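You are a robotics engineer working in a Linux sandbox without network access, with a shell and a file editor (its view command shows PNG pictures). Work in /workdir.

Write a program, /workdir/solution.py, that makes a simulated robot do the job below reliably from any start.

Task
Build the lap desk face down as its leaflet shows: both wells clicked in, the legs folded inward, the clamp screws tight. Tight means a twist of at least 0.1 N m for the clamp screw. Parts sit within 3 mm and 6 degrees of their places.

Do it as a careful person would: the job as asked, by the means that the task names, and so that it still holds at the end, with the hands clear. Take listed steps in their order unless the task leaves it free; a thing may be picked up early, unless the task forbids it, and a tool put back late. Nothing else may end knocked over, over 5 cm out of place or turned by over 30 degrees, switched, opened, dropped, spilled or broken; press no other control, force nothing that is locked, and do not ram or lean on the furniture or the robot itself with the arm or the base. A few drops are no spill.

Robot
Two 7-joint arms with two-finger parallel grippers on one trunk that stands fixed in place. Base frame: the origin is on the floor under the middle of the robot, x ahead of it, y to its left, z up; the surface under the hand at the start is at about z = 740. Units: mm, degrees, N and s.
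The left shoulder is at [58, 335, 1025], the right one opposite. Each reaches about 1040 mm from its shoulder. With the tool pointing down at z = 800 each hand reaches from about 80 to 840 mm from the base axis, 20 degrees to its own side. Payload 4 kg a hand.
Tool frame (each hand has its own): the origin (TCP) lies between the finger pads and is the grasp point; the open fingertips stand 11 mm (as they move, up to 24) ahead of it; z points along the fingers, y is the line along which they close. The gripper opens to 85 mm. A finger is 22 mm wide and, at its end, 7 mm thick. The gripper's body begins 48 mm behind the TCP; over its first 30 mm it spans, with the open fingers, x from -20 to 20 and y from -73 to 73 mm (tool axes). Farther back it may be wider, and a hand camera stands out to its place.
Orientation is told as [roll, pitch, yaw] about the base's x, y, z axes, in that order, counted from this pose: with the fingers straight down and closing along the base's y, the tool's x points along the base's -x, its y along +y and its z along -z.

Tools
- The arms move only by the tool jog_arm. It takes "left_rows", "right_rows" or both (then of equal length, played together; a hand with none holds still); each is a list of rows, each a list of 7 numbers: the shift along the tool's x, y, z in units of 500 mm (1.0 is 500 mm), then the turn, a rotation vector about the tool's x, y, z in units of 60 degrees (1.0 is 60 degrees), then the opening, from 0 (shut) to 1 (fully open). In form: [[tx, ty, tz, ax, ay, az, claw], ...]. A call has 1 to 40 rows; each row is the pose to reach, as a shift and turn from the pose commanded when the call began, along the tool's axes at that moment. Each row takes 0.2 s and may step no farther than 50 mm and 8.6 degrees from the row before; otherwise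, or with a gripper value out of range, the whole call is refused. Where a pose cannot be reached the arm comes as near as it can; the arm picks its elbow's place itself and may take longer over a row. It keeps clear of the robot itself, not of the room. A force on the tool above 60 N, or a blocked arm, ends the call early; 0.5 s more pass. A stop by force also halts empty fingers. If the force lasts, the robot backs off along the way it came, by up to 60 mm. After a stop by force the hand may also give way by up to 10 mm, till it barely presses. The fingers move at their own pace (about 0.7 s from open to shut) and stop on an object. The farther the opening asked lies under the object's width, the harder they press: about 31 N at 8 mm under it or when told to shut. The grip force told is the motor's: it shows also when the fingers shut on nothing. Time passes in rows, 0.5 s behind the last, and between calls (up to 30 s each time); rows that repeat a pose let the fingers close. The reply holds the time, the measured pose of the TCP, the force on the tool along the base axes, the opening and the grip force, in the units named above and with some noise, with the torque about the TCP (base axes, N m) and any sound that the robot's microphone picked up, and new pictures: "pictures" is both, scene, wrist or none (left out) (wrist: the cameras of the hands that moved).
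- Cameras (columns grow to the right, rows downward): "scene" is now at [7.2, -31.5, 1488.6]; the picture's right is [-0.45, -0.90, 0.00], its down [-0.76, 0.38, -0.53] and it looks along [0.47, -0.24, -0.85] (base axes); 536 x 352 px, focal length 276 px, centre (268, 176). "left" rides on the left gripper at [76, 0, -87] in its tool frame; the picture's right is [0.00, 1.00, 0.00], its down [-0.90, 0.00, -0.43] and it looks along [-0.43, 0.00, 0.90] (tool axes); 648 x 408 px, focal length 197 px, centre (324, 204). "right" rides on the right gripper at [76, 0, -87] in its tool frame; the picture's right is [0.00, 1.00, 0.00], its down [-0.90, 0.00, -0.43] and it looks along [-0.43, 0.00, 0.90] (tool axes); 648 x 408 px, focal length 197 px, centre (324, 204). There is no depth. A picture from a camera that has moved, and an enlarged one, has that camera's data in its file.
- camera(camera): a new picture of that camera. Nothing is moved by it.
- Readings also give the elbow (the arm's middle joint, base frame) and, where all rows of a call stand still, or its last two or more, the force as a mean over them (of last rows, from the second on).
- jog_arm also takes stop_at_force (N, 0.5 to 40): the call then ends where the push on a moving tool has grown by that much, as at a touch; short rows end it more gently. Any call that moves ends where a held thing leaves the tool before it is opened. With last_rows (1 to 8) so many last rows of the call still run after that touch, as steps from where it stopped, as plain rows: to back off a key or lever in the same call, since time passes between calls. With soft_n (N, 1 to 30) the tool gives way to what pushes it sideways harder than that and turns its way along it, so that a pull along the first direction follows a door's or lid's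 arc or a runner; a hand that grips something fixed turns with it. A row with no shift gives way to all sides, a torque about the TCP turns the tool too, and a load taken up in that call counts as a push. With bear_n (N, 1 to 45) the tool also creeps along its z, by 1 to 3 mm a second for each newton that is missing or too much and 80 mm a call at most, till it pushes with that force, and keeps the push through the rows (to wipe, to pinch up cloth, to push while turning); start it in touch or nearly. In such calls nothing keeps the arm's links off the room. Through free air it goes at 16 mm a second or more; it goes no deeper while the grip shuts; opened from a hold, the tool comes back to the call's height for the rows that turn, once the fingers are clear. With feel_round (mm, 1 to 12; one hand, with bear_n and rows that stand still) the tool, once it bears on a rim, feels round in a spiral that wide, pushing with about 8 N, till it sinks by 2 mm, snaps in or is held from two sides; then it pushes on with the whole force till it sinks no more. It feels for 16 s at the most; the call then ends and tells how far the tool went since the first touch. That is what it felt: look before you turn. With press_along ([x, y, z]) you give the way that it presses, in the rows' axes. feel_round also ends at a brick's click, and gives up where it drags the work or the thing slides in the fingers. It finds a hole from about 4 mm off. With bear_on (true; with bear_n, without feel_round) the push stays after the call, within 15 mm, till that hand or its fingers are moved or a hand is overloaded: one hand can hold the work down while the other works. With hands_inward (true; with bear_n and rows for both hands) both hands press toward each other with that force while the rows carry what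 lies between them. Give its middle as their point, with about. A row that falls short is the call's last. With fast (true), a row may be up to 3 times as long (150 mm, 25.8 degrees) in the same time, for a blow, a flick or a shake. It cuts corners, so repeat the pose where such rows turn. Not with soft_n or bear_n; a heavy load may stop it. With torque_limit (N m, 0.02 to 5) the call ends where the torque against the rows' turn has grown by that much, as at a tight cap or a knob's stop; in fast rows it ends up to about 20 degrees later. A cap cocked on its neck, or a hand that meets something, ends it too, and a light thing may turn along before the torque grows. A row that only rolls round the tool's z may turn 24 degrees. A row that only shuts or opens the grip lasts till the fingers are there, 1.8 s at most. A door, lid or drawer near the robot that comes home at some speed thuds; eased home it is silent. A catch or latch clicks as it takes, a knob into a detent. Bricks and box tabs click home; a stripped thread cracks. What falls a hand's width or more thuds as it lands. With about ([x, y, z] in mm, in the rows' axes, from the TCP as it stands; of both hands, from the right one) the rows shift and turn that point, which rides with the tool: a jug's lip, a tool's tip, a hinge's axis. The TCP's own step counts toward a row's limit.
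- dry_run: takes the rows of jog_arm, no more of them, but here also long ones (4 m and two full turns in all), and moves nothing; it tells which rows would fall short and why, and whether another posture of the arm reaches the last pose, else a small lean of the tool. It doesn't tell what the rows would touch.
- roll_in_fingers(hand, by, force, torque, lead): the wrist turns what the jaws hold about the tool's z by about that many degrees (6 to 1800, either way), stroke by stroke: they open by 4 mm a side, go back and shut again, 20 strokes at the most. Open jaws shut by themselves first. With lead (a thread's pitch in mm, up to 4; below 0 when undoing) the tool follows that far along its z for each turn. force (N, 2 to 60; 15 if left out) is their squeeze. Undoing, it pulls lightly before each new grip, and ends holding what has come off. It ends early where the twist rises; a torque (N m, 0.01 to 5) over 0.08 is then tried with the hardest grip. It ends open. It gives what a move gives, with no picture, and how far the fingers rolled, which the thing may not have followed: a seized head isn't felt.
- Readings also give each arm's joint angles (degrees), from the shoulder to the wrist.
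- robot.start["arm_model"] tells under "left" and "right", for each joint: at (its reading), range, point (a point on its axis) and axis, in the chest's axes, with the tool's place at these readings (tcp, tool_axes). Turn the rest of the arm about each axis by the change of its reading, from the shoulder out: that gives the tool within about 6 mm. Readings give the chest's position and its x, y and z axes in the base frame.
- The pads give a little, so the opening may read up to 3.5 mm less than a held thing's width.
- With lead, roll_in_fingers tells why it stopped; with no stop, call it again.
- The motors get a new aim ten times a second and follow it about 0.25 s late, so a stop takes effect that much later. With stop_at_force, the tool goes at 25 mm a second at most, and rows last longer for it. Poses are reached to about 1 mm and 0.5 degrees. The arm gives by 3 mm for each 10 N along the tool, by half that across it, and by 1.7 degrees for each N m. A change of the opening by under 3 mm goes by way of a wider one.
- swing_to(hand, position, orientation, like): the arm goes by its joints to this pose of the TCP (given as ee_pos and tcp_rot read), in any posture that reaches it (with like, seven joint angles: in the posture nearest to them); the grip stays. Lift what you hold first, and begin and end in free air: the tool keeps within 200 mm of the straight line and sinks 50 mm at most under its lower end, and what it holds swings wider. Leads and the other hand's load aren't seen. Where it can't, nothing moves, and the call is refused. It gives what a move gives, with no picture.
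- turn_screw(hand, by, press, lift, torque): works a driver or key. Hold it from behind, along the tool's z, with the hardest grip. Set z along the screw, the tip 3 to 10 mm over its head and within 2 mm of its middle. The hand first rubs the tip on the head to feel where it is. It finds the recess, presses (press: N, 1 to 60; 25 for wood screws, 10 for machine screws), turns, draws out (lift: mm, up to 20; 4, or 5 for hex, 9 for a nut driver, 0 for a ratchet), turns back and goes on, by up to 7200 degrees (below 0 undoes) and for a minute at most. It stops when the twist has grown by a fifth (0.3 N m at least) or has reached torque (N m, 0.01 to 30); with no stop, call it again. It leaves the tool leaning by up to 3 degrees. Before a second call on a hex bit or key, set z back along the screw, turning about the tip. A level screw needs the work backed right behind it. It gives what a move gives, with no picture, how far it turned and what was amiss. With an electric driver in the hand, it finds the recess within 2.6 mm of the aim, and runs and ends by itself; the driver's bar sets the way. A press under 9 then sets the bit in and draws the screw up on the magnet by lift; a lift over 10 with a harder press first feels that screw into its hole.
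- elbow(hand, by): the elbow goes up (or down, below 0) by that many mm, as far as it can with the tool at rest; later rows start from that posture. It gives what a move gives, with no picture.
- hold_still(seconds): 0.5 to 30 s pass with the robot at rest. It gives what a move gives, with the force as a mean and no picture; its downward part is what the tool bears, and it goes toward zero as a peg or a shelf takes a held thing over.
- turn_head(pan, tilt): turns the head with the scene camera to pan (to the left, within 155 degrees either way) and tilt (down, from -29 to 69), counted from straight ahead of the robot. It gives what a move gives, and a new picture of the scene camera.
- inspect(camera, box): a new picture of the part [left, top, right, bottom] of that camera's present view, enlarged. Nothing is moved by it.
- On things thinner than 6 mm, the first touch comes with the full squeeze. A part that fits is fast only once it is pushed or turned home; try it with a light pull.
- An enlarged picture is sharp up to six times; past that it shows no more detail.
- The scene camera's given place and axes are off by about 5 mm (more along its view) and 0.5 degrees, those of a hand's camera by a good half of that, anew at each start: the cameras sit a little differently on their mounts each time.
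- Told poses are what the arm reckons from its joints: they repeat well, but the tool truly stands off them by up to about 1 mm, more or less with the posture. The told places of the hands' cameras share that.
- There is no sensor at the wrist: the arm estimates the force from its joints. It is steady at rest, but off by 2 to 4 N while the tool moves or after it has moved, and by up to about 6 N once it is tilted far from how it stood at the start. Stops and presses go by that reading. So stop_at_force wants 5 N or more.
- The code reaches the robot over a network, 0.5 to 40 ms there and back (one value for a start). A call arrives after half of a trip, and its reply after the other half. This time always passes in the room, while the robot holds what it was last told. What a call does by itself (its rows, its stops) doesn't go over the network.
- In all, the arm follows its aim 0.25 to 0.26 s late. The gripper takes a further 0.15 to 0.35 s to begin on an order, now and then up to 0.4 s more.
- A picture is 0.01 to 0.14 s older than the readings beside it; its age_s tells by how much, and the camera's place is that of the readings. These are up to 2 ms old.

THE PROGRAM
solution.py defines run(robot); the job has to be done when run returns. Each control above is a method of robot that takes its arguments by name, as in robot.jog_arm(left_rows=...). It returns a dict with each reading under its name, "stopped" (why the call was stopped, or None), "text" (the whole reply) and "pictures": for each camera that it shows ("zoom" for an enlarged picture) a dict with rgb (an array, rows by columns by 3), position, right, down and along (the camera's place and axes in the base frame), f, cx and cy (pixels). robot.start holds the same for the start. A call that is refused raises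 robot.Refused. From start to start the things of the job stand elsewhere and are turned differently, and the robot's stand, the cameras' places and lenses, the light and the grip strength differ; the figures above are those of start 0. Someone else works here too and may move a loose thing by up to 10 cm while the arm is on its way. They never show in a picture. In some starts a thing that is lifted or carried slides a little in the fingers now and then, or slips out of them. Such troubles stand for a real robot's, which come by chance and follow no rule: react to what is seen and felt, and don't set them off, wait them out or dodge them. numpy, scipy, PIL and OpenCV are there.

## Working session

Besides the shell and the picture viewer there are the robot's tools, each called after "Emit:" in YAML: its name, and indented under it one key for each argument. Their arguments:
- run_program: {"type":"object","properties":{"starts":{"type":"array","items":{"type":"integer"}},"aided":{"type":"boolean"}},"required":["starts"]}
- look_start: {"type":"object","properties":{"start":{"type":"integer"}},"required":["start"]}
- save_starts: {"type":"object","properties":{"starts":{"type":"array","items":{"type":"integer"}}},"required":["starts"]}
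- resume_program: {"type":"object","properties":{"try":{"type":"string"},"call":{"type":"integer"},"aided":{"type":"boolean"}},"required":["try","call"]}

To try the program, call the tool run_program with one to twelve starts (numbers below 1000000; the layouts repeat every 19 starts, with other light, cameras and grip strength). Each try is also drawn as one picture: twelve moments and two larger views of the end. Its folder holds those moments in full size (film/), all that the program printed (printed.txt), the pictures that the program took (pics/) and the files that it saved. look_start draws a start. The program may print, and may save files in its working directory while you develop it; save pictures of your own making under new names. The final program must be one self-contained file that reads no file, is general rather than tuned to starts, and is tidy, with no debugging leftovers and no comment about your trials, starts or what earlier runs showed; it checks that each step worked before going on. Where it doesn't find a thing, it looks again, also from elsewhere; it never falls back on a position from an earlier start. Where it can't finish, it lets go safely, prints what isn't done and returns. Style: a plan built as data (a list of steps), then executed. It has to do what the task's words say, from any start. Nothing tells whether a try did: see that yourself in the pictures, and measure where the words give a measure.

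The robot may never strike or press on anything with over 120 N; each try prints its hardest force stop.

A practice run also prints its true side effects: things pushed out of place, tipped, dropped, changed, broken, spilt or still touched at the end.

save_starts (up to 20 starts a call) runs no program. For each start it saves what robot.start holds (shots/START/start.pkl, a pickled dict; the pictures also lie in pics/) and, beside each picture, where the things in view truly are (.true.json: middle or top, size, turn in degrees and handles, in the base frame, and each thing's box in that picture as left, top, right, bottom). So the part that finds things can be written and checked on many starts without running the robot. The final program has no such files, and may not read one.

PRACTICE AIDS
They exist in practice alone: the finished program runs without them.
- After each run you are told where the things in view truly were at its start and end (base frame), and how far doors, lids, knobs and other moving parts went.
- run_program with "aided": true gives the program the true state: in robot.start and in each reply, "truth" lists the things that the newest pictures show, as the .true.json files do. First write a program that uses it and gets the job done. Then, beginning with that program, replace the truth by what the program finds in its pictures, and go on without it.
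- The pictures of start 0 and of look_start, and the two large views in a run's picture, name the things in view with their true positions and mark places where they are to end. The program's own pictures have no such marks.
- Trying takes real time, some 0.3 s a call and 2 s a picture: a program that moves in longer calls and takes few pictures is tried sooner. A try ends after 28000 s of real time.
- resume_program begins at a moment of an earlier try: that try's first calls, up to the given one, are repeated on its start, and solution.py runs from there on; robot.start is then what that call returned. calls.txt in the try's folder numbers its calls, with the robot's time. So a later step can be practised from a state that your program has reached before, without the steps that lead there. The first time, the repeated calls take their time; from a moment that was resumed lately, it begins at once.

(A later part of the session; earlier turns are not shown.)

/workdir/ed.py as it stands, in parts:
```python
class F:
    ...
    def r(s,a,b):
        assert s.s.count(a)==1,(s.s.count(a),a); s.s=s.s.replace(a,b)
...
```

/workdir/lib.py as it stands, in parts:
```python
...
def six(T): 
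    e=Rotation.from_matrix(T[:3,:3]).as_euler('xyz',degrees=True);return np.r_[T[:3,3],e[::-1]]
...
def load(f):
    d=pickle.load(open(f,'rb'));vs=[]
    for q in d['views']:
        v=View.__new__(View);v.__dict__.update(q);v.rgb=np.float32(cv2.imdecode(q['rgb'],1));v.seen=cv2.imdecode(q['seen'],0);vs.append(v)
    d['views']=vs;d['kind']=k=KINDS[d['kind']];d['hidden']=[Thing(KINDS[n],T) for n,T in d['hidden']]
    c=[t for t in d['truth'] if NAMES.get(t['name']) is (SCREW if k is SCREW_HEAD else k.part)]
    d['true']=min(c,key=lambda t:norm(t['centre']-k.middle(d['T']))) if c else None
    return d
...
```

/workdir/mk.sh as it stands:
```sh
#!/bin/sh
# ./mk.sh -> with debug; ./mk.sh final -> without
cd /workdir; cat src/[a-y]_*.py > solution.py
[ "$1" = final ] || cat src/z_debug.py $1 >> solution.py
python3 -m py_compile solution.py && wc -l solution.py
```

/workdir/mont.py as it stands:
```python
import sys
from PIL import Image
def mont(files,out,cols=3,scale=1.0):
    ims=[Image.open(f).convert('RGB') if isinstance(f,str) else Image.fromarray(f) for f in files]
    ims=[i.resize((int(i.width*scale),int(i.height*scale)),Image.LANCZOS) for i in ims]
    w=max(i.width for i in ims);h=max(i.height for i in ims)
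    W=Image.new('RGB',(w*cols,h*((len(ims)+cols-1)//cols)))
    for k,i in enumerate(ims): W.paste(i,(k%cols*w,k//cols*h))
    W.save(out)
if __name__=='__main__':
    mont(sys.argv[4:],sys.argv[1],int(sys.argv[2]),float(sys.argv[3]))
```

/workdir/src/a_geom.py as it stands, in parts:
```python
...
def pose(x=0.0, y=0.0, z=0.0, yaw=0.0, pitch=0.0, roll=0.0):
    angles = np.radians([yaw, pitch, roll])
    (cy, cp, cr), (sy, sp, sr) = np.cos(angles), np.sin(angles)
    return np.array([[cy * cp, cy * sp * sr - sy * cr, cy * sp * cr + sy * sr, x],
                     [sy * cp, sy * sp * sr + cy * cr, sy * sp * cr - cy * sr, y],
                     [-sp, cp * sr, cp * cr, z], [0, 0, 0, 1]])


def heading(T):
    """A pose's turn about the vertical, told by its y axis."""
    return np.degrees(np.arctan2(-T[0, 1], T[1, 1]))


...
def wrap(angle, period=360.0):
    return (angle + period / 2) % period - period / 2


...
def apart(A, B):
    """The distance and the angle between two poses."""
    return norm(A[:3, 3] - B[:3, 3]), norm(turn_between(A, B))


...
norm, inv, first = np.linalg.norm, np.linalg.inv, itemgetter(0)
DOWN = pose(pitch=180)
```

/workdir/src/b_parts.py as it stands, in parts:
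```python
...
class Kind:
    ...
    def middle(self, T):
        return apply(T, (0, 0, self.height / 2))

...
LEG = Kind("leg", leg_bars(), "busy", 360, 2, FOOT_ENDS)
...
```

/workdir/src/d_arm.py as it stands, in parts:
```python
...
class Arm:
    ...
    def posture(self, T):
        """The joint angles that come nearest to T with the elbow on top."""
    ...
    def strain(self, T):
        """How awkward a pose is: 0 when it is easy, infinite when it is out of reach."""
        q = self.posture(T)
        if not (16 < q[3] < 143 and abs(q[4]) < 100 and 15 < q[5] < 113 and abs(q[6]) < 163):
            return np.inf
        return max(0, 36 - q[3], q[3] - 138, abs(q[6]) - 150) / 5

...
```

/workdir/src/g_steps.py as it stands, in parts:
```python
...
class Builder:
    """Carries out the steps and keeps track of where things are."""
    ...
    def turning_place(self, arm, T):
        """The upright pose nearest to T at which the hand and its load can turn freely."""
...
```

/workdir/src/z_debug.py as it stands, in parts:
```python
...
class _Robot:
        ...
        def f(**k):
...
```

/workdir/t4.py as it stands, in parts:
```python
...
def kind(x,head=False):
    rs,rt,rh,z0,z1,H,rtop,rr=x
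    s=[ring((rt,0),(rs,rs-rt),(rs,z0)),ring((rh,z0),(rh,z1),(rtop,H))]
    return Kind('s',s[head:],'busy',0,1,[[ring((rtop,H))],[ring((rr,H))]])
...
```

```bash
cd /workdir && cat lib.py ed.py lg.sh ev.sh && grep -h "check_seat leg" runs/03[23]*/log.txt runs/026*/log.txt | grep SEE | cut -c1-170 | head -70
```

```text
import glob,pickle,time,sys,os
for f in sorted(glob.glob('src/[a-y]_*.py')): exec(compile(open(f).read(),f,'exec'))
from mont import mont
np.set_printoptions(precision=2,suppress=True,linewidth=200)
NAMES={'desk board':BOARD,'pen well':PEN_WELL,'crayon well':CRAYON_WELL,'folding leg':LEG,'leg clamp':CLAMP,'clamp screw':SCREW}
def six(T): 
    e=Rotation.from_matrix(T[:3,:3]).as_euler('xyz',degrees=True);return np.r_[T[:3,3],e[::-1]]
def tool(p):
    T=pose(*p['tcp']);T[:3,:3]=p['R'];return T
def hview(p,centre,r,scale=None,fix=np.eye(4)):
    cam=camera_pose(p)@fix;c=np.array(centre,float)
    v=View([p],cam,c[:2]-r,c[:2]+r,c[2],scale or p['f']/norm(c-cam[:3,3]))
    v.seen[v.cover(fingers(p['gap']),tool(p),.4 if scale is None else 8)]=0
    return v
def draw(v,items,size=None):
    im=np.uint8((v.rgb/255)**.7*255);im[v.seen==0]=im[v.seen==0]*.6+np.array([0,0,90])
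    k=size/max(im.shape) if size else 1
    im=cv2.resize(im,None,fx=k,fy=k,interpolation=cv2.INTER_CUBIC if k>1 else cv2.INTER_AREA)
    for kind,T in items:
        for s in kind.outlines:
            for u in (v.px(apply(T,silhouette(v,s,T)[0]))+.5)*k-.5:
                u=np.round(u).astype(int)
                if 0<=u[0]<im.shape[1] and 0<=u[1]<im.shape[0]: im[u[1],u[0]]=(0,255,255) if kind is CRAYON_WELL else (255,0,0)
    return im
KINDS={k.name:k for k in (BOARD,SCREW_HEAD)+PARTS};KINDS['lying']=LYING_SCREW
def load(f):
    d=pickle.load(open(f,'rb'));vs=[]
    for q in d['views']:
        v=View.__new__(View);v.__dict__.update(q);v.rgb=np.float32(cv2.imdecode(q['rgb'],1));v.seen=cv2.imdecode(q['seen'],0);vs.append(v)
    d['views']=vs;d['kind']=k=KINDS[d['kind']];d['hidden']=[Thing(KINDS[n],T) for n,T in d['hidden']]
    c=[t for t in d['truth'] if NAMES.get(t['name']) is (SCREW if k is SCREW_HEAD else k.part)]
    d['true']=min(c,key=lambda t:norm(t['centre']-k.middle(d['T']))) if c else None
    return d
def survey_in(f):
    d=pickle.load(open(f,'rb'))
    d['pics']=[[{**q,'rgb':cv2.imdecode(q['rgb'],1)} for q in p] for p in d['pics']]
    d['fitted']=[Thing(KINDS[n],T) for n,T in d['fitted']]
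    return d
def views_of(d): return [overview(p,c) for p,c in zip(d['pics'],d['cams'])]
class F:
    def __init__(s,n): import glob; s.f=glob.glob(f'/workdir/src/{n}_*.py')[0]; s.s=open(s.f).read()
    def __enter__(s): return s
    def __exit__(s,e,*a):
        if not e: open(s.f,'w').write(s.s)
    def r(s,a,b):
        assert s.s.count(a)==1,(s.s.count(a),a); s.s=s.s.replace(a,b)
    def cut(s,a,b,new):
        assert s.s.count(a)==1,(s.s.count(a),a); i=s.s.index(a);j=s.s.index(b,i) if b else len(s.s); s.s=s.s[:i]+new+s.s[j:]
#!/bin/sh
# compact view of a log range
sed -n "$2p" runs/$1/log.txt | sed -E "s/ jog_a//; s/-?0\.0, /0 /g; s/, / /g; s/\{'stop_at_force': /{s/; s/ +/ /g; s/\[ /[/g; s/\.0\]/]/g" | cut -c1-${3:-170}
#!/bin/sh
# events of a run from a pattern on
awk "/$2/{f=1} f" runs/$1/log.txt | grep -E "${4:-SEE .* see_lo|chose|DROP|!! fit|loose \[|inserted|set_down|== tighten|blocked}" | sed -E "s/^ *[0-9.]+ //; s/, / /g; s/ +/ /g; s/\[ /[/g; s/(\.[0-9])[0-9]/\1/g; s/ -?0\. -?0\. \]/]/g; s/ d\[[^]]*\]//; s/SEE //; s/see_//; s/'//g" | cut -c1-150 | head -${3:-30}
 163.8 #81 SEE 021 check_seat leg s0.77 mid[336.61  -1.76 756.84] ypr[-87.23   0.08  -0.04] d[-0.25 -0.14 -0.05] TRUE [337, -1, 757] y-87 t0
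 201.4 #101 SEE 027 check_seat leg s0.73 mid[ 345.85 -161.35  756.47] ypr[92.94 -0.09  0.09] d[-0.06 -0.47 -0.4 ] TRUE [346, -162, 757] y93 t0
 173.4 #96 SEE 022 check_seat leg s0.79 mid[403.8  -52.27 756.89] ypr[-86.9    0.02  -0.21] d[ 1.06  0.63 -0.08] TRUE [403, -52, 757] y-87 t0
 215.1 #117 SEE 028 check_seat leg s0.71 mid[ 410.45 -212.81  756.5 ] ypr[93.31 -0.02 -0.  ] d[-0.13 -0.71 -0.29] TRUE [411, -213, 757] y93 t0
 144.7 #79 SEE 021 check_seat leg s0.82 mid[341.36  10.05 756.66] ypr[-87.01   0.06   0.06] d[ 0.02 -0.52 -0.43] TRUE [341, 10, 757] y-87 t0
 178.1 #98 SEE 027 check_seat leg s0.76 mid[ 349.8  -148.76  756.6 ] ypr[92.85 -0.26  0.08] d[ 0.23  0.36 -0.33] TRUE [349, -149, 757] y93 t0
 222.2 #114 SEE 028 check_seat leg s0.82 mid[339.28  26.83 756.21] ypr[-90.49  -0.03  -0.01] d[ 0.49  0.03 -0.63] TRUE [339, 27, 757] y-90 t0
 259.4 #133 SEE 034 check_seat leg s0.74 mid[ 337.89 -133.43  756.33] ypr[89.78 -0.01  0.26] d[-0.28  0.   -0.36] TRUE [338, -134, 757] y90 t0
 145.8 #80 SEE 021 check_seat leg s0.73 mid[441.17 125.29 757.12] ypr[-86.33   0.23   0.1 ] d[0.72 0.57 0.04] TRUE [440, 126, 757] y-86 t0
 178.0 #99 SEE 027 check_seat leg s0.83 mid[451.36 -35.08 756.72] ypr[94.07 -0.07  0.29] d[ 0.45 -0.23 -0.26] TRUE [451, -35, 757] y94 t0
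 143.4 #81 SEE 021 check_seat leg s0.77 mid[400.52  83.24 756.41] ypr[-87.87  -0.13  -0.06] d[ 0.21 -0.1  -0.5 ] TRUE [401, 83, 757] y-88 t0
 178.5 #101 SEE 027 check_seat leg s0.79 mid[405.1  -76.2  756.73] ypr[92.45 -0.34  0.18] d[-0.3   0.21 -0.22] TRUE [405, -76, 757] y92 t0
 145.1 #82 SEE 021 check_seat leg s0.81 mid[352.14 104.2  756.54] ypr[-95.13   0.06   0.02] d[ 0.21 -0.6  -0.45] TRUE [351, 105, 757] y-95 t0
 178.8 #102 SEE 027 check_seat leg s0.72 mid[337.19 -54.48 756.81] ypr[85.06 -0.05  0.11] d[-0.37  0.08 -0.2 ] TRUE [337, -54, 757] y85 t0
 152.4 #81 SEE 021 check_seat leg s0.76 mid[395.22   0.14 756.61] ypr[-91.15   0.07   0.04] d[ 0.09  0.4  -0.34] TRUE [395, 0, 757] y-91 t0
 185.6 #101 SEE 027 check_seat leg s0.66 mid[ 394.85 -160.6   757.12] ypr[89.58  0.16 -0.42] d[ 1.36 -0.3   0.22] TRUE [394, -160, 757] y89 t0
 147.9 #81 SEE 021 check_seat leg s0.85 mid[394.21  35.5  756.39] ypr[-94.78  -0.09  -0.09] d[ 0.21  0.38 -0.54] TRUE [395, 36, 757] y-95 t0
 183.3 #101 SEE 027 check_seat leg s0.80 mid[ 380.2  -124.29  756.71] ypr[85.56 -0.08  0.24] d[-0.03 -0.31 -0.12] TRUE [381, -125, 757] y85 t0
 214.6 #112 SEE 019 check_seat leg s0.05 mid[332.67 -28.23 756.89] ypr[-93.91   0.12   0.14] d[-7.73  1.03  0.03] TRUE [335, -434, 745] y-115 t0
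 245.7 #134 SEE 025 check_seat leg s0.72 mid[341.08 -28.91 756.68] ypr[-93.91   0.21  -0.  ] d[ 0.8   0.27 -0.28] TRUE [341, -29, 757] y-94 t0
 292.5 #157 SEE 031 check_seat leg s0.71 mid[ 330.01 -189.22  756.67] ypr[86.82 -0.11 -0.16] d[ 0.06 -0.38 -0.16] TRUE [330, -189, 757] y87 t0
 436.3 #239 SEE 031 check_seat leg s0.04 mid[394.93  14.15 756.81] ypr[-84.99  -0.01  -0.  ] d[7.14 1.32 0.02] TRUE [602, -258, 745] y-98 t0
 462.6 #259 SEE 036 check_seat leg s0.80 mid[387.72  13.26 756.98] ypr[-86.02   0.16  -0.17] d[-0.04  0.33 -0.03] TRUE [388, 13, 757] y-86 t0
 509.7 #283 SEE 042 check_seat leg s0.69 mid[ 400.79 -146.98  756.76] ypr[94.22  0.21 -0.33] d[ 0.17 -0.44 -0.23] TRUE [401, -147, 757] y94 t0
 147.3 #84 SEE 018 check_seat leg s0.83 mid[393.9   35.76 756.35] ypr[-94.66  -0.05  -0.06] d[-0.21  0.52 -0.6 ] TRUE [395, 36, 757] y-95 t0
 183.1 #105 SEE 023 check_seat leg s0.84 mid[ 380.73 -124.43  756.74] ypr[85.53  0.01  0.14] d[ 0.36 -0.39 -0.31] TRUE [382, -125, 757] y85 t0
 160.2 #89 SEE 016 check_seat leg s0.03 mid[442.96  -6.82 756.77] ypr[-93.64   0.04   0.03] d[-7.39  0.91  0.01] TRUE [452, -249, 763] y-42 t11
 195.7 #109 SEE 021 check_seat leg s0.81 mid[450.63  -7.43 756.07] ypr[-94.39  -0.02  -0.09] d[ 0.01  0.28 -0.62] TRUE [450, -7, 757] y-94 t0
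 439.1 #261 SEE 036 check_seat leg s0.82 mid[356.1   35.71 756.22] ypr[-90.17  -0.08   0.06] d[-0.17 -0.46 -0.56] TRUE [356, 36, 757] y-90 t0
 479.8 #284 SEE 041 check_seat leg s0.81 mid[ 355.93 -123.72  756.36] ypr[90.15 -0.09  0.26] d[ 0.02 -0.31 -0.34] TRUE [356, -124, 757] y90 t0
 369.3 #186 SEE 032 check_seat leg s0.78 mid[389.89 -17.29 756.27] ypr[-94.02  -0.1   -0.13] d[-0.01  0.51 -0.53] TRUE [390, -17, 757] y-94 t0
 413.8 #213 SEE 038 check_seat leg s0.69 mid[ 377.52 -180.12  756.96] ypr[85.78 -0.27  0.38] d[-1.58 -2.42  0.02] TRUE [378, -177, 757] y86 t0
 454.2 #243 SEE 044 check_seat leg s0.80 mid[ 378.78 -178.21  756.56] ypr[86.38 -0.18  0.01] d[ 0.11 -0.32 -0.2 ] TRUE [379, -178, 757] y86 t0
 185.1 #96 SEE 019 check_seat leg s0.76 mid[344.91  54.55 756.17] ypr[-90.95  -0.04  -0.12] d[ 0.15  0.18 -0.54] TRUE [345, 55, 757] y-91 t0
 219.2 #117 SEE 024 check_seat leg s0.70 mid[ 341.42 -106.28  756.64] ypr[88.84 -0.18 -0.11] d[-0.18 -0.36 -0.13] TRUE [342, -106, 757] y89 t0
 237.4 #134 SEE 024 check_seat leg s0.75 mid[354.57   5.92 756.64] ypr[-93.97  -0.01   0.05] d[ 0.07  0.34 -0.33] TRUE [355, 6, 757] y-94 t0
 396.6 #216 SEE 034 check_seat leg s0.12 mid[ 337.57 -154.49  757.  ] ypr[86.25  0.08  0.01] d[-7.89 -0.09  0.03] TRUE [305, -287, 757] y-174 t8
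 437.5 #239 SEE 040 check_seat leg s0.69 mid[ 346.6  -153.62  756.46] ypr[86.84 -0.15  0.02] d[ 0.38  0.42 -0.33] TRUE [346, -154, 757] y87 t0
 140.5 #77 SEE 021 check_seat leg s0.73 mid[341.12 -28.61 756.56] ypr[-93.71   0.14  -0.41] d[ 0.76  0.4  -0.32] TRUE [341, -29, 757] y-94 t0
 173.2 #96 SEE 027 check_seat leg s0.73 mid[ 329.88 -188.8   756.37] ypr[86.4  -0.21  0.17] d[-0.13  0.15 -0.32] TRUE [330, -189, 757] y86 t0
 141.8 #78 SEE 021 check_seat leg s0.76 mid[333.79  19.72 756.85] ypr[-91.94  -0.06   0.02] d[-0.2  -0.04 -0.27] TRUE [334, 20, 757] y-92 t0
 175.0 #97 SEE 027 check_seat leg s0.78 mid[ 328.25 -140.82  756.51] ypr[88.17 -0.01  0.17] d[-0.03 -0.38 -0.42] TRUE [329, -140, 757] y88 t0
 140.5 #78 SEE 021 check_seat leg s0.81 mid[452.54 -50.43 756.24] ypr[-90.2   -0.12   0.05] d[ 0.26  0.17 -0.59] TRUE [453, -51, 757] y-90 t0
 172.8 #97 SEE 027 check_seat leg s0.79 mid[ 451.61 -210.82  756.49] ypr[89.85 -0.07 -0.16] d[ 0.05 -0.31 -0.5 ] TRUE [452, -211, 757] y90 t0
 155.1 #79 SEE 021 check_seat leg s0.80 mid[387.41  13.3  756.65] ypr[-85.57  -0.04   0.06] d[ 0.05  0.52 -0.3 ] TRUE [389, 13, 757] y-86 t0
 195.2 #97 SEE 027 check_seat leg s0.65 mid[ 400.03 -146.39  757.05] ypr[94.95 -0.06 -0.21] d[0.85 0.06 0.1 ] TRUE [401, -147, 757] y94 t0
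 141.3 #78 SEE 021 check_seat leg s0.81 mid[356.11  36.42 756.68] ypr[-90.35   0.14  -0.24] d[ 0.19  0.46 -0.25] TRUE [356, 37, 757] y-90 t0
 173.6 #97 SEE 027 check_seat leg s0.78 mid[ 355.86 -124.45  756.25] ypr[89.98 -0.09  0.11] d[-0.08 -0.32 -0.42] TRUE [356, -124, 757] y90 t0
 162.7 #86 SEE 024 check_seat leg s0.81 mid[389.63 -18.25 756.32] ypr[-93.61  -0.01   0.01] d[ 0.23 -0.55 -0.56] TRUE [390, -18, 757] y-94 t0
 192.2 #106 SEE 030 check_seat leg s0.81 mid[ 379.26 -177.46  756.76] ypr[86.41 -0.12 -0.16] d[ 0.26 -0.22 -0.19] TRUE [380, -178, 757] y87 t0
 156.1 #78 SEE 021 check_seat leg s0.78 mid[345.15  54.24 756.09] ypr[-90.92  -0.01   0.03] d[ 0.11  0.2  -0.56] TRUE [345, 55, 757] y-91 t0
 189.2 #97 SEE 027 check_seat leg s0.80 mid[ 341.09 -106.47  757.01] ypr[88.69  0.07 -0.19] d[-0.81 -0.48  0.17] TRUE [342, -106, 757] y89 t0
 140.4 #77 SEE 021 check_seat leg s0.81 mid[354.94   5.81 756.58] ypr[-93.78   0.07  -0.04] d[ 0.24  0.17 -0.37] TRUE [355, 6, 757] y-94 t0
 173.2 #96 SEE 027 check_seat leg s0.79 mid[ 345.94 -154.08  756.77] ypr[86.41 -0.18  0.17] d[ 0.21 -0.16 -0.23] TRUE [346, -154, 757] y87 t0
 141.4 #77 SEE 021 check_seat leg s0.81 mid[386.68 -18.35 756.52] ypr[-90.78  -0.15  -0.19] d[-0.72  0.35 -0.53] TRUE [387, -19, 757] y-91 t0
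 174.8 #96 SEE 027 check_seat leg s0.73 mid[ 386.46 -179.17  756.81] ypr[88.94 -0.12  0.13] d[-0.19 -0.17 -0.17] TRUE [387, -179, 757] y89 t0
```

```bash
cd /workdir && grep -n "in_place" src/g_steps.py && cat > e8.py <<'EOF'
from ed import F
with F('g') as f:
    f.r("""        in_place = norm(kind.middle(T) - kind.middle(goal)) < 1.8 and apart(T, goal)[1] < 4
""","""        off = (kind.middle(T) - kind.middle(goal)) @ goal[:3, :3]
        if kind is LEG and seat.pressed:
            off[0] = 0      # the bearings leave no play across the bar
        in_place = norm(off) < 2 and apart(T, goal)[1] < 4
""")
    f.r("""        yaw = outward + 180 + np.clip(wrap(heading(T) - outward - 180), -165, 165)
        return pose(*spot, T[2, 3], yaw=yaw) @ DOWN
""","""        roll = arm.posture(T)[6]
        roll += wrap(outward + 180 - heading(T) - roll)
        return pose(*spot, T[2, 3], yaw=outward + 180 - np.clip(roll, -162, 162)) @ DOWN
""")
EOF
python3 e8.py && cat > t13.py <<'EOF'
from lib import *
class R:
    start=pickle.load(open('shots/0/start.pkl','rb'))
    def camera(s,camera): return s.start
b=Builder(R())
rng=np.random.default_rng(0)
worst=0;n=0
for arm in b.arms:
  for _ in range(3000):
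    T=pose(rng.uniform(250,700),rng.uniform(-450,300),830,yaw=rng.uniform(-180,180),pitch=rng.choice([0,12,-24,36,54]))@DOWN
    if arm.strain(T)==np.inf: continue
    U=b.turning_place(arm,T);d=abs(arm.posture(U)[6]-arm.posture(T)[6]);n+=1
    if d>worst: worst=d;print(arm.name,six(T@DOWN),six(U@DOWN),arm.posture(T)[6],arm.posture(U)[6])
print(n)
EOF
python3 t13.py
```

```text
325:        in_place = norm(kind.middle(T) - kind.middle(goal)) < 1.8 and apart(T, goal)[1] < 4
326:        home = in_place and (seat.pressed or arm.clicked or not seat.clicks)
right [ 536.63 -247.66  830.   -165.25   -0.      0.  ] [ 536.63 -247.66  830.   -165.25   -0.      0.  ] -4.417470493359509 -4.417470493359496
right [578.27 -42.28 830.   156.63  12.     0.  ] [555.   -42.28 830.   156.63  -0.     0.  ] 66.36791525461075 53.85063979105645
right [ 251.23  193.05  830.   -167.91   54.      0.  ] [ 251.23  193.05  830.   -167.91   -0.      0.  ] 145.1216415651539 57.77166371709948
right [443.4  -83.36 830.   171.53  36.     0.  ] [443.4  -83.36 830.   171.53  -0.     0.  ] 142.79311732230042 41.58798545912312
right [ 611.01 -358.22  830.   -135.21   54.     -0.  ] [ 555.   -358.22  830.   -135.21   -0.      0.  ] -153.83574031704714 -47.46757832464108
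right [ 371.79 -168.27  830.    158.67   36.      0.  ] [ 371.79 -168.27  830.    158.67    0.      0.  ] 160.25122442866876 49.28789011203417
right [ 311.76  163.05  830.   -159.07   54.     -0.  ] [ 311.76  163.05  830.   -159.07    0.      0.  ] 157.22046693677217 42.029933085444235
right [ 579.81 -339.08  830.   -135.42   54.     -0.  ] [ 555.   -339.08  830.   -135.42   -0.      0.  ] -160.9585149580882 -45.04817191548245
right [ 451.76 -348.95  830.    137.92   36.      0.  ] [ 451.76 -348.95  830.    137.92   -0.      0.  ] 158.77081719880962 40.05558475405258
right [ 445.43 -426.53  830.   -149.4    36.      0.  ] [ 445.43 -365.    830.   -149.4    -0.      0.  ] -154.98797007507403 -35.02180081940753
right [ 402.6  -156.43  830.    167.28   36.      0.  ] [ 402.6  -156.43  830.    167.28   -0.      0.  ] 160.0696709215786 40.08939369526937
3487
```

```bash
cd /workdir && ./mk.sh; df -h /workdir | tail -1; du -sh runs
```

```text
1461 solution.py
/dev/vda        252G  5.4G   76G   7% /
4.0G	runs
```

Emit:
run_program:
  starts: [38,39,40,41,42,43,44,45,46,47,48,49]
  aided: true

```text
start 38: the program ran to its end; ended at 1256 s after 725 calls; force stops 0; side effects: none; picture: runs/034_start38/film.png
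truly, at the start (base frame, mm): desk board middle [336.0, -109.0, 755.0], turned -94.0 degrees; folding leg middle [335.0, -434.0, 745.0], turned -115.0 degrees; folding leg middle [612.0, -415.0, 745.0], turned -103.0 degrees; leg clamp middle [389.0, 153.0, 744.0], turned 157.0 degrees; leg clamp middle [522.0, -94.0, 744.0], turned -7.0 degrees; leg clamp middle [507.0, 103.0, 744.0], turned 104.0 degrees; leg clamp middle [612.0, 143.0, 744.0], turned -54.0 degrees; clamp screw middle [465.0, 116.0, 751.0], turned 125.0 degrees; clamp screw middle [663.0, -279.0, 751.0], turned -66.0 degrees; clamp screw middle [503.0, 0.0, 751.0], turned 69.0 degrees; clamp screw middle [627.0, -212.0, 751.0], turned 61.0 degrees; pen well middle [535.0, -247.0, 753.0], turned 98.0 degrees; crayon well middle [536.0, -169.0, 752.0], turned -85.0 degrees; bangle middle [525.0, 250.0, 747.0], turned 130.0 degrees; bangle middle [520.0, 345.0, 747.0], turned -150.0 degrees; bangle middle [620.0, 250.0, 747.0], turned -173.0 degrees
truly, at the end (base frame, mm): desk board middle [334.0, -109.0, 755.0], turned -94.0 degrees; folding leg middle [340.0, -29.0, 757.0], turned -94.0 degrees; folding leg middle [328.0, -188.0, 757.0], turned 86.0 degrees; leg clamp middle [292.0, 35.0, 767.0], turned -95.0 degrees; leg clamp middle [375.0, -252.0, 767.0], turned 87.0 degrees; leg clamp middle [396.0, 27.0, 767.0], turned -93.0 degrees; leg clamp middle [271.0, -244.0, 767.0], turned 86.0 degrees; clamp screw middle [374.0, -265.0, 765.0], turned 176.0 degrees; clamp screw middle [270.0, -257.0, 765.0], turned -13.0 degrees; pen well middle [328.0, -187.0, 757.0], turned 4.0 degrees; crayon well middle [340.0, -31.0, 756.0], turned 86.0 degrees; bangle middle [520.0, 345.0, 747.0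], turned -150.0 degrees
sim 1256 real 1867 cpu 29

start 39: the program ran to its end; ended at 1259 s after 716 calls; force stops 0; side effects: none; picture: runs/034_start39/film.png
truly, at the start (base frame, mm): desk board middle [332.0, -60.0, 755.0], turned -92.0 degrees; folding leg middle [312.0, -347.0, 745.0], turned -81.0 degrees; folding leg middle [568.0, -359.0, 745.0], turned -79.0 degrees; leg clamp middle [477.0, 76.0, 744.0], turned -98.0 degrees; leg clamp middle [366.0, 140.0, 744.0], turned 1.0 degrees; leg clamp middle [498.0, -9.0, 744.0], turned 27.0 degrees; leg clamp middle [521.0, -77.0, 744.0], turned -170.0 degrees; clamp screw middle [569.0, 197.0, 751.0], turned 87.0 degrees; clamp screw middle [612.0, -99.0, 751.0], turned -65.0 degrees; clamp screw middle [503.0, 204.0, 751.0], turned 24.0 degrees; clamp screw middle [638.0, -248.0, 751.0], turned -19.0 degrees; pen well middle [527.0, -168.0, 753.0], turned -102.0 degrees; crayon well middle [621.0, -178.0, 752.0], turned -4.0 degrees; screw holder middle [570.0, 50.0, 746.0], turned -90.0 degrees; assembly screwdriver middle [647.0, 50.0, 755.0], turned -92.0 degrees; bangle middle [525.0, 300.0, 747.0], turned 130.0 degrees
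truly, at the end (base frame, mm): desk board middle [333.0, -59.0, 755.0], turned -93.0 degrees; folding leg middle [329.0, -139.0, 757.0], turned 87.0 degrees; folding leg middle [338.0, 21.0, 757.0], turned -93.0 degrees; leg clamp middle [392.0, 78.0, 767.0], turned 86.0 degrees; leg clamp middle [289.0, 84.0, 767.0], turned -94.0 degrees; leg clamp middle [376.0, -202.0, 767.0], turned -94.0 degrees; leg clamp middle [273.0, -196.0, 767.0], turned 86.0 degrees; clamp screw middle [272.0, -209.0, 765.0], turned -179.0 degrees; clamp screw middle [376.0, -215.0, 765.0], turned -132.0 degrees; pen well middle [328.0, -137.0, 757.0], turned 166.0 degrees; crayon well middle [337.0, 19.0, 756.0], turned 87.0 degrees; bangle middle [520.0, 395.0, 747.0], turned -150.0 degrees; bangle middle [525.0, 300.0, 747.0], turned 130.0 degrees
sim 1260 real 2040 cpu 28

start 40: the program ran to its end; ended at 1247 s after 721 calls; force stops 0; side effects: none; picture: runs/034_start40/film.png
truly, at the start (base frame, mm): desk board middle [395.0, -67.0, 755.0], turned -86.0 degrees; folding leg middle [371.0, -367.0, 745.0], turned -17.0 degrees; folding leg middle [646.0, -327.0, 745.0], turned -102.0 degrees; leg clamp middle [509.0, 207.0, 744.0], turned 163.0 degrees; leg clamp middle [556.0, -62.0, 744.0], turned -3.0 degrees; leg clamp middle [452.0, 193.0, 744.0], turned -83.0 degrees; leg clamp middle [633.0, -147.0, 744.0], turned -98.0 degrees; clamp screw middle [487.0, 139.0, 751.0], turned -144.0 degrees; clamp screw middle [586.0, -134.0, 751.0], turned -74.0 degrees; clamp screw middle [540.0, -133.0, 751.0], turned 105.0 degrees; clamp screw middle [574.0, 155.0, 751.0], turned -174.0 degrees; pen well middle [571.0, -200.0, 753.0], turned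 -89.0 degrees; crayon well middle [712.0, -138.0, 752.0], turned 79.0 degrees; screw holder middle [620.0, 50.0, 746.0], turned -90.0 degrees; assembly screwdriver middle [706.0, 25.0, 755.0], turned -82.0 degrees; bangle middle [575.0, 300.0, 747.0], turned 130.0 degrees
truly, at the end (base frame, mm): desk board middle [390.0, -67.0, 755.0], turned -87.0 degrees; folding leg middle [385.0, 13.0, 757.0], turned -87.0 degrees; folding leg middle [394.0, -147.0, 757.0], turned 93.0 degrees; leg clamp middle [330.0, 70.0, 767.0], turned -87.0 degrees; leg clamp middle [450.0, -204.0, 767.0], turned -85.0 degrees; leg clamp middle [434.0, 75.0, 767.0], turned 93.0 degrees; leg clamp middle [346.0, -210.0, 767.0], turned -88.0 degrees; clamp screw middle [434.0, 88.0, 765.0], turned 104.0 degrees; clamp screw middle [346.0, -223.0, 765.0], turned 174.0 degrees; clamp screw middle [450.0, -217.0, 765.0], turned -7.0 degrees; clamp screw middle [330.0, 82.0, 765.0], turned 75.0 degrees; pen well middle [394.0, -145.0, 757.0], turned -176.0 degrees; crayon well middle [386.0, 10.0, 755.0], turned -87.0 degrees; bangle middle [570.0, 395.0, 747.0], turned -150.0 degrees; bangle middle [575.0, 300.0, 747.0], turned 130.0 degrees
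fit crayon well: the fingers did not get the crayon well
sim 1247 real 2059 cpu 35

start 41: the program ran to its end; ended at 1298 s after 732 calls; force stops 0; side effects: none; picture: runs/034_start41/film.png
truly, at the start (base frame, mm): desk board middle [388.0, -45.0, 755.0], turned -95.0 degrees; folding leg middle [378.0, -321.0, 745.0], turned -88.0 degrees; folding leg middle [600.0, -388.0, 745.0], turned -136.0 degrees; leg clamp middle [552.0, 67.0, 744.0], turned -37.0 degrees; leg clamp middle [704.0, -116.0, 744.0], turned -155.0 degrees; leg clamp middle [691.0, -240.0, 744.0], turned 106.0 degrees; leg clamp middle [479.0, 226.0, 744.0], turned 164.0 degrees; clamp screw middle [659.0, -59.0, 751.0], turned -45.0 degrees; clamp screw middle [535.0, 128.0, 751.0], turned 50.0 degrees; clamp screw middle [617.0, -161.0, 751.0], turned -71.0 degrees; clamp screw middle [553.0, 202.0, 751.0], turned 69.0 degrees; pen well middle [564.0, -205.0, 753.0], turned 84.0 degrees; crayon well middle [603.0, -111.0, 752.0], turned -101.0 degrees; bangle middle [575.0, 300.0, 747.0], turned 130.0 degrees; bangle middle [670.0, 300.0, 747.0], turned -173.0 degrees; bangle middle [570.0, 395.0, 747.0], turned -150.0 degrees
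truly, at the end (base frame, mm): desk board middle [386.0, -42.0, 755.0], turned -95.0 degrees; folding leg middle [393.0, 37.0, 757.0], turned -96.0 degrees; folding leg middle [378.0, -122.0, 757.0], turned 85.0 degrees; leg clamp middle [450.0, 92.0, 767.0], turned 85.0 degrees; leg clamp middle [321.0, -177.0, 767.0], turned 86.0 degrees; leg clamp middle [424.0, -186.0, 767.0], turned 86.0 degrees; leg clamp middle [347.0, 102.0, 767.0], turned -96.0 degrees; clamp screw middle [319.0, -189.0, 765.0], turned -159.0 degrees; clamp screw middle [348.0, 115.0, 765.0], turned -64.0 degrees; clamp screw middle [423.0, -199.0, 765.0], turned 174.0 degrees; clamp screw middle [452.0, 105.0, 765.0], turned -46.0 degrees; pen well middle [378.0, -120.0, 757.0], turned -1.0 degrees; crayon well middle [393.0, 35.0, 756.0], turned 84.0 degrees; bangle middle [570.0, 395.0, 747.0], turned -150.0 degrees; bangle middle [575.0, 300.0, 747.0], turned 130.0 degrees
sim 1298 real 2077 cpu 29

start 42: the program ran to its end; ended at 1383 s after 763 calls; force stops 0; side effects: none; picture: runs/034_start42/film.png
truly, at the start (base frame, mm): desk board middle [444.0, -87.0, 755.0], turned -94.0 degrees; folding leg middle [444.0, -391.0, 745.0], turned -12.0 degrees; folding leg middle [685.0, -284.0, 745.0], turned -7.0 degrees; leg clamp middle [460.0, 171.0, 744.0], turned 47.0 degrees; leg clamp middle [606.0, 38.0, 744.0], turned 160.0 degrees; leg clamp middle [679.0, 208.0, 744.0], turned 174.0 degrees; leg clamp middle [615.0, -21.0, 744.0], turned 6.0 degrees; clamp screw middle [544.0, 152.0, 751.0], turned 139.0 degrees; clamp screw middle [643.0, 145.0, 751.0], turned 99.0 degrees; clamp screw middle [679.0, -66.0, 751.0], turned 154.0 degrees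; clamp screw middle [569.0, 212.0, 751.0], turned 39.0 degrees; pen well middle [730.0, -138.0, 753.0], turned -8.0 degrees; crayon well middle [633.0, -128.0, 752.0], turned 57.0 degrees; bangle middle [625.0, 300.0, 747.0], turned 130.0 degrees; screw holder middle [670.0, 50.0, 746.0], turned -90.0 degrees; bangle middle [720.0, 300.0, 747.0], turned -173.0 degrees
truly, at the end (base frame, mm): desk board middle [445.0, -86.0, 755.0], turned -95.0 degrees; folding leg middle [439.0, -167.0, 757.0], turned 85.0 degrees; folding leg middle [452.0, -7.0, 757.0], turned -95.0 degrees; leg clamp middle [405.0, 57.0, 767.0], turned -94.0 degrees; leg clamp middle [382.0, -221.0, 767.0], turned -96.0 degrees; leg clamp middle [509.0, 49.0, 767.0], turned -95.0 degrees; leg clamp middle [485.0, -230.0, 767.0], turned -96.0 degrees; clamp screw middle [380.0, -234.0, 765.0], turned -14.0 degrees; clamp screw middle [484.0, -243.0, 765.0], turned 40.0 degrees; pen well middle [438.0, -164.0, 757.0], turned -103.0 degrees; crayon well middle [452.0, -9.0, 756.0], turned -95.0 degrees
fit clamp 4: the clamp is not where it was
sim 1383 real 2111 cpu 34

start 43: the program ran to its end; ended at 1329 s after 724 calls; force stops 0; side effects: none; picture: runs/034_start43/film.png
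truly, at the start (base frame, mm): desk board middle [356.0, -44.0, 755.0], turned -90.0 degrees; folding leg middle [323.0, -337.0, 745.0], turned -106.0 degrees; folding leg middle [605.0, -357.0, 745.0], turned -80.0 degrees; leg clamp middle [410.0, 186.0, 744.0], turned -119.0 degrees; leg clamp middle [517.0, -13.0, 744.0], turned -178.0 degrees; leg clamp middle [679.0, 167.0, 744.0], turned 172.0 degrees; leg clamp middle [498.0, 52.0, 744.0], turned -106.0 degrees; clamp screw middle [614.0, -143.0, 751.0], turned -45.0 degrees; clamp screw middle [494.0, -146.0, 751.0], turned -49.0 degrees; clamp screw middle [521.0, 142.0, 751.0], turned 162.0 degrees; clamp screw middle [593.0, -58.0, 751.0], turned -30.0 degrees; pen well middle [548.0, -192.0, 753.0], turned 96.0 degrees; crayon well middle [665.0, -196.0, 752.0], turned 12.0 degrees; bangle middle [525.0, 300.0, 747.0], turned 130.0 degrees; bangle middle [620.0, 300.0, 747.0], turned -173.0 degrees; screw holder middle [570.0, 50.0, 746.0], turned -90.0 degrees
truly, at the end (base frame, mm): desk board middle [352.0, -48.0, 755.0], turned -92.0 degrees; folding leg middle [354.0, 31.0, 757.0], turned -92.0 degrees; folding leg middle [349.0, -129.0, 757.0], turned 88.0 degrees; leg clamp middle [304.0, 93.0, 767.0], turned 89.0 degrees; leg clamp middle [295.0, -187.0, 767.0], turned 89.0 degrees; leg clamp middle [399.0, -190.0, 767.0], turned 88.0 degrees; leg clamp middle [408.0, 90.0, 767.0], turned 89.0 degrees; clamp screw middle [295.0, -199.0, 765.0], turned -164.0 degrees; clamp screw middle [399.0, -202.0, 765.0], turned -165.0 degrees; clamp screw middle [305.0, 106.0, 765.0], turned 47.0 degrees; clamp screw middle [409.0, 103.0, 765.0], turned -142.0 degrees; pen well middle [349.0,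 -126.0, 757.0], turned 4.0 degrees; crayon well middle [354.0, 30.0, 756.0], turned -92.0 degrees; bangle middle [520.0, 395.0, 747.0], turned -150.0 degrees; bangle middle [525.0, 300.0, 747.0], turned 130.0 degrees
sim 1329 real 2048 cpu 28

start 44: the program ran to its end; ended at 1269 s after 747 calls; force stops 0; side effects: none; picture: runs/034_start44/film.png
truly, at the start (base frame, mm): desk board middle [385.0, -98.0, 755.0], turned -94.0 degrees; folding leg middle [357.0, -420.0, 745.0], turned 2.0 degrees; folding leg middle [644.0, -388.0, 745.0], turned 100.0 degrees; leg clamp middle [759.0, 62.0, 744.0], turned -5.0 degrees; leg clamp middle [560.0, 40.0, 744.0], turned 29.0 degrees; leg clamp middle [638.0, 126.0, 744.0], turned -36.0 degrees; leg clamp middle [549.0, -115.0, 744.0], turned -109.0 degrees; clamp screw middle [463.0, 107.0, 751.0], turned 155.0 degrees; clamp screw middle [377.0, -296.0, 751.0], turned 0.0 degrees; clamp screw middle [644.0, -146.0, 751.0], turned -88.0 degrees; clamp screw middle [636.0, -102.0, 751.0], turned -124.0 degrees; pen well middle [570.0, -207.0, 753.0], turned 100.0 degrees; crayon well middle [477.0, -447.0, 752.0], turned 165.0 degrees; screw holder middle [620.0, 0.0, 746.0], turned -90.0 degrees; bangle middle [575.0, 250.0, 747.0], turned 130.0 degrees; assembly screwdriver middle [694.0, -54.0, 755.0], turned -86.0 degrees
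truly, at the end (base frame, mm): desk board middle [385.0, -96.0, 755.0], turned -94.0 degrees; folding leg middle [379.0, -176.0, 757.0], turned 85.0 degrees; folding leg middle [392.0, -16.0, 757.0], turned -94.0 degrees; leg clamp middle [426.0, -240.0, 767.0], turned -96.0 degrees; leg clamp middle [448.0, 39.0, 767.0], turned -95.0 degrees; leg clamp middle [344.0, 48.0, 767.0], turned 87.0 degrees; leg clamp middle [322.0, -232.0, 767.0], turned 85.0 degrees; clamp screw middle [345.0, 60.0, 765.0], turned 38.0 degrees; clamp screw middle [425.0, -252.0, 765.0], turned -118.0 degrees; pen well middle [379.0, -174.0, 757.0], turned 5.0 degrees; crayon well middle [391.0, -18.0, 756.0], turned -95.0 degrees; bangle middle [570.0, 345.0, 747.0], turned -150.0 degrees
sim 1269 real 2025 cpu 28

start 45: the program ran to its end; ended at 1360 s after 755 calls; force stops 0; side effects: none; picture: runs/034_start45/film.png
truly, at the start (base frame, mm): desk board middle [344.0, -26.0, 755.0], turned -91.0 degrees; folding leg middle [334.0, -359.0, 745.0], turned -162.0 degrees; folding leg middle [549.0, -385.0, 745.0], turned -45.0 degrees; leg clamp middle [517.0, 90.0, 744.0], turned 9.0 degrees; leg clamp middle [512.0, -13.0, 744.0], turned 132.0 degrees; leg clamp middle [644.0, 176.0, 744.0], turned 2.0 degrees; leg clamp middle [587.0, -211.0, 744.0], turned -19.0 degrees; clamp screw middle [467.0, 234.0, 751.0], turned -81.0 degrees; clamp screw middle [647.0, -136.0, 751.0], turned -36.0 degrees; clamp screw middle [530.0, 186.0, 751.0], turned -162.0 degrees; clamp screw middle [493.0, 31.0, 751.0], turned -52.0 degrees; pen well middle [510.0, -230.0, 753.0], turned -81.0 degrees; crayon well middle [540.0, -124.0, 752.0], turned -89.0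 degrees; screw holder middle [570.0, 50.0, 746.0], turned -90.0 degrees; bangle middle [525.0, 300.0, 747.0], turned 130.0 degrees; bangle middle [620.0, 300.0, 747.0], turned -173.0 degrees
truly, at the end (base frame, mm): desk board middle [341.0, -24.0, 755.0], turned -91.0 degrees; folding leg middle [343.0, 56.0, 757.0], turned -91.0 degrees; folding leg middle [341.0, -104.0, 757.0], turned 89.0 degrees; leg clamp middle [291.0, 117.0, 767.0], turned 89.0 degrees; leg clamp middle [286.0, -163.0, 767.0], turned -89.0 degrees; leg clamp middle [395.0, 115.0, 767.0], turned -92.0 degrees; leg clamp middle [390.0, -164.0, 767.0], turned -90.0 degrees; clamp screw middle [396.0, 128.0, 765.0], turned 172.0 degrees; clamp screw middle [286.0, -176.0, 765.0], turned -143.0 degrees; clamp screw middle [292.0, 130.0, 765.0], turned 90.0 degrees; clamp screw middle [390.0, -178.0, 765.0], turned 57.0 degrees; pen well middle [339.0, -102.0, 757.0], turned -171.0 degrees; crayon well middle [342.0, 54.0, 756.0], turned 89.0 degrees; bangle middle [520.0, 395.0, 747.0], turned -150.0 degrees; bangle middle [525.0, 300.0, 747.0], turned 130.0 degrees
put in screw 2: the screw is not where it was
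sim 1360 real 2119 cpu 34

start 46: the program ran to its end; ended at 1426 s after 794 calls; force stops 0; side effects: none; picture: runs/034_start46/film.png
truly, at the start (base frame, mm): desk board middle [350.0, -74.0, 755.0], turned -93.0 degrees; folding leg middle [335.0, -352.0, 745.0], turned -102.0 degrees; folding leg middle [547.0, -404.0, 745.0], turned -85.0 degrees; leg clamp middle [560.0, 167.0, 744.0], turned 56.0 degrees; leg clamp middle [648.0, -140.0, 744.0], turned -104.0 degrees; leg clamp middle [567.0, -48.0, 744.0], turned 28.0 degrees; leg clamp middle [507.0, 77.0, 744.0], turned 123.0 degrees; clamp screw middle [399.0, 226.0, 751.0], turned -33.0 degrees; clamp screw middle [644.0, 156.0, 751.0], turned -63.0 degrees; clamp screw middle [580.0, -183.0, 751.0], turned 111.0 degrees; clamp screw middle [463.0, 213.0, 751.0], turned -84.0 degrees; pen well middle [563.0, -250.0, 753.0], turned -39.0 degrees; crayon well middle [561.0, -120.0, 752.0], turned -79.0 degrees; bangle middle [525.0, 300.0, 747.0], turned 130.0 degrees; screw holder middle [570.0, 50.0, 746.0], turned -90.0 degrees; bangle middle [620.0, 300.0, 747.0], turned -173.0 degrees
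truly, at the end (base frame, mm): desk board middle [347.0, -77.0, 755.0], turned -94.0 degrees; folding leg middle [352.0, 3.0, 757.0], turned -94.0 degrees; folding leg middle [342.0, -157.0, 757.0], turned 86.0 degrees; leg clamp middle [304.0, 66.0, 767.0], turned -94.0 degrees; leg clamp middle [390.0, -220.0, 767.0], turned -94.0 degrees; leg clamp middle [286.0, -213.0, 767.0], turned 87.0 degrees; leg clamp middle [408.0, 59.0, 767.0], turned -93.0 degrees; clamp screw middle [389.0, -233.0, 765.0], turned -116.0 degrees; clamp screw middle [285.0, -226.0, 765.0], turned 97.0 degrees; pen well middle [342.0, -155.0, 757.0], turned -134.0 degrees; crayon well middle [352.0, 1.0, 757.0], turned 86.0 degrees; bangle middle [520.0, 395.0, 747.0], turned -150.0 degrees; bangle middle [525.0, 300.0, 747.0], turned 130.0 degrees
sim 1426 real 2252 cpu 33

start 47: the program ran to its end; ended at 1349 s after 751 calls; force stops 0; side effects: none; picture: runs/034_start47/film.png
truly, at the start (base frame, mm): desk board middle [387.0, -99.0, 755.0], turned -91.0 degrees; folding leg middle [360.0, -364.0, 745.0], turned -86.0 degrees; folding leg middle [567.0, -431.0, 745.0], turned -83.0 degrees; leg clamp middle [698.0, 134.0, 744.0], turned -161.0 degrees; leg clamp middle [632.0, -209.0, 744.0], turned 9.0 degrees; leg clamp middle [508.0, 134.0, 744.0], turned -56.0 degrees; leg clamp middle [770.0, -148.0, 744.0], turned 163.0 degrees; clamp screw middle [529.0, -75.0, 751.0], turned -89.0 degrees; clamp screw middle [574.0, 180.0, 751.0], turned 86.0 degrees; clamp screw middle [528.0, 33.0, 751.0], turned 25.0 degrees; clamp screw middle [572.0, -56.0, 751.0], turned 17.0 degrees; pen well middle [605.0, -287.0, 753.0], turned 127.0 degrees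; crayon well middle [588.0, -128.0, 752.0], turned 25.0 degrees; bangle middle [575.0, 250.0, 747.0], turned 130.0 degrees; bangle middle [570.0, 345.0, 747.0], turned -150.0 degrees; screw holder middle [620.0, 0.0, 746.0], turned -90.0 degrees
truly, at the end (base frame, mm): desk board middle [388.0, -96.0, 755.0], turned -91.0 degrees; folding leg middle [389.0, -16.0, 757.0], turned -91.0 degrees; folding leg middle [386.0, -176.0, 757.0], turned 89.0 degrees; leg clamp middle [442.0, 43.0, 767.0], turned 89.0 degrees; leg clamp middle [332.0, -234.0, 767.0], turned -93.0 degrees; leg clamp middle [338.0, 45.0, 767.0], turned 89.0 degrees; leg clamp middle [436.0, -237.0, 767.0], turned 90.0 degrees; clamp screw middle [436.0, -250.0, 765.0], turned -125.0 degrees; clamp screw middle [339.0, 58.0, 765.0], turned -26.0 degrees; clamp screw middle [332.0, -248.0, 765.0], turned -95.0 degrees; pen well middle [386.0, -174.0, 757.0], turned 36.0 degrees; crayon well middle [389.0, -18.0, 756.0], turned -91.0 degrees; bangle middle [570.0, 345.0, 747.0], turned -150.0 degrees
fit clamp 2: the fingers did not get the clamp
sim 1349 real 2038 cpu 36

start 48: the program ran to its end; ended at 1280 s after 727 calls; force stops 0; side effects: none; picture: runs/034_start48/film.png
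truly, at the start (base frame, mm): desk board middle [341.0, -81.0, 755.0], turned -87.0 degrees; folding leg middle [334.0, -364.0, 745.0], turned 105.0 degrees; folding leg middle [567.0, -397.0, 745.0], turned 92.0 degrees; leg clamp middle [514.0, -10.0, 744.0], turned 172.0 degrees; leg clamp middle [566.0, 204.0, 744.0], turned 137.0 degrees; leg clamp middle [495.0, 57.0, 744.0], turned -57.0 degrees; leg clamp middle [524.0, -132.0, 744.0], turned 96.0 degrees; clamp screw middle [449.0, 194.0, 751.0], turned -36.0 degrees; clamp screw middle [483.0, 120.0, 751.0], turned -122.0 degrees; clamp screw middle [355.0, 176.0, 751.0], turned -64.0 degrees; clamp screw middle [523.0, 110.0, 751.0], turned 162.0 degrees; pen well middle [533.0, -255.0, 753.0], turned 24.0 degrees; crayon well middle [620.0, -163.0, 752.0], turned -103.0 degrees; bangle middle [525.0, 300.0, 747.0], turned 130.0 degrees; screw holder middle [570.0, 50.0, 746.0], turned -90.0 degrees; bangle middle [620.0, 300.0, 747.0], turned -173.0 degrees
truly, at the end (base frame, mm): desk board middle [342.0, -74.0, 755.0], turned -88.0 degrees; folding leg middle [340.0, 6.0, 757.0], turned -88.0 degrees; folding leg middle [345.0, -154.0, 757.0], turned 92.0 degrees; leg clamp middle [398.0, -212.0, 767.0], turned 90.0 degrees; leg clamp middle [285.0, 65.0, 767.0], turned -89.0 degrees; leg clamp middle [390.0, 68.0, 767.0], turned 93.0 degrees; leg clamp middle [294.0, -215.0, 767.0], turned -90.0 degrees; clamp screw middle [398.0, -225.0, 765.0], turned 128.0 degrees; clamp screw middle [295.0, -228.0, 765.0], turned 53.0 degrees; pen well middle [344.0, -152.0, 757.0], turned -65.0 degrees; crayon well middle [340.0, 4.0, 756.0], turned 92.0 degrees; bangle middle [520.0, 395.0, 747.0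], turned -150.0 degrees; bangle middle [525.0, 300.0, 747.0], turned 130.0 degrees
sim 1280 real 2064 cpu 28

start 49: the program ran to its end; ended at 1399 s after 759 calls; force stops 0; side effects: none; picture: runs/034_start49/film.png
truly, at the start (base frame, mm): desk board middle [407.0, -133.0, 755.0], turned -87.0 degrees; folding leg middle [369.0, -411.0, 745.0], turned -95.0 degrees; folding leg middle [590.0, -421.0, 745.0], turned -63.0 degrees; leg clamp middle [450.0, 102.0, 744.0], turned -166.0 degrees; leg clamp middle [667.0, -262.0, 744.0], turned 107.0 degrees; leg clamp middle [657.0, -103.0, 744.0], turned -159.0 degrees; leg clamp middle [597.0, -111.0, 744.0], turned 173.0 degrees; clamp screw middle [641.0, 101.0, 751.0], turned 128.0 degrees; clamp screw middle [552.0, -77.0, 751.0], turned -149.0 degrees; clamp screw middle [579.0, 133.0, 751.0], turned -155.0 degrees; clamp screw middle [513.0, 149.0, 751.0], turned -172.0 degrees; pen well middle [586.0, -262.0, 753.0], turned -138.0 degrees; crayon well middle [619.0, -165.0, 752.0], turned -96.0 degrees; bangle middle [575.0, 250.0, 747.0], turned 130.0 degrees; bangle middle [670.0, 250.0, 747.0], turned -173.0 degrees; bangle middle [570.0, 345.0, 747.0], turned -150.0 degrees
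truly, at the end (base frame, mm): desk board middle [407.0, -131.0, 755.0], turned -88.0 degrees; folding leg middle [403.0, -51.0, 757.0], turned -88.0 degrees; folding leg middle [410.0, -211.0, 757.0], turned 93.0 degrees; leg clamp middle [452.0, 11.0, 767.0], turned 93.0 degrees; leg clamp middle [361.0, -273.0, 767.0], turned 94.0 degrees; leg clamp middle [348.0, 6.0, 767.0], turned 92.0 degrees; leg clamp middle [465.0, -268.0, 767.0], turned 94.0 degrees; clamp screw middle [465.0, -281.0, 765.0], turned 27.0 degrees; clamp screw middle [361.0, -286.0, 765.0], turned 109.0 degrees; clamp screw middle [348.0, 19.0, 765.0], turned 105.0 degrees; clamp screw middle [452.0, 24.0, 765.0], turned 89.0 degrees; pen well middle [410.0, -209.0, 757.0], turned 133.0 degrees; crayon well middle [403.0, -53.0, 755.0], turned 93.0 degrees; bangle middle [570.0, 345.0, 747.0], turned -150.0 degrees
sim 1399 real 2240 cpu 29
```

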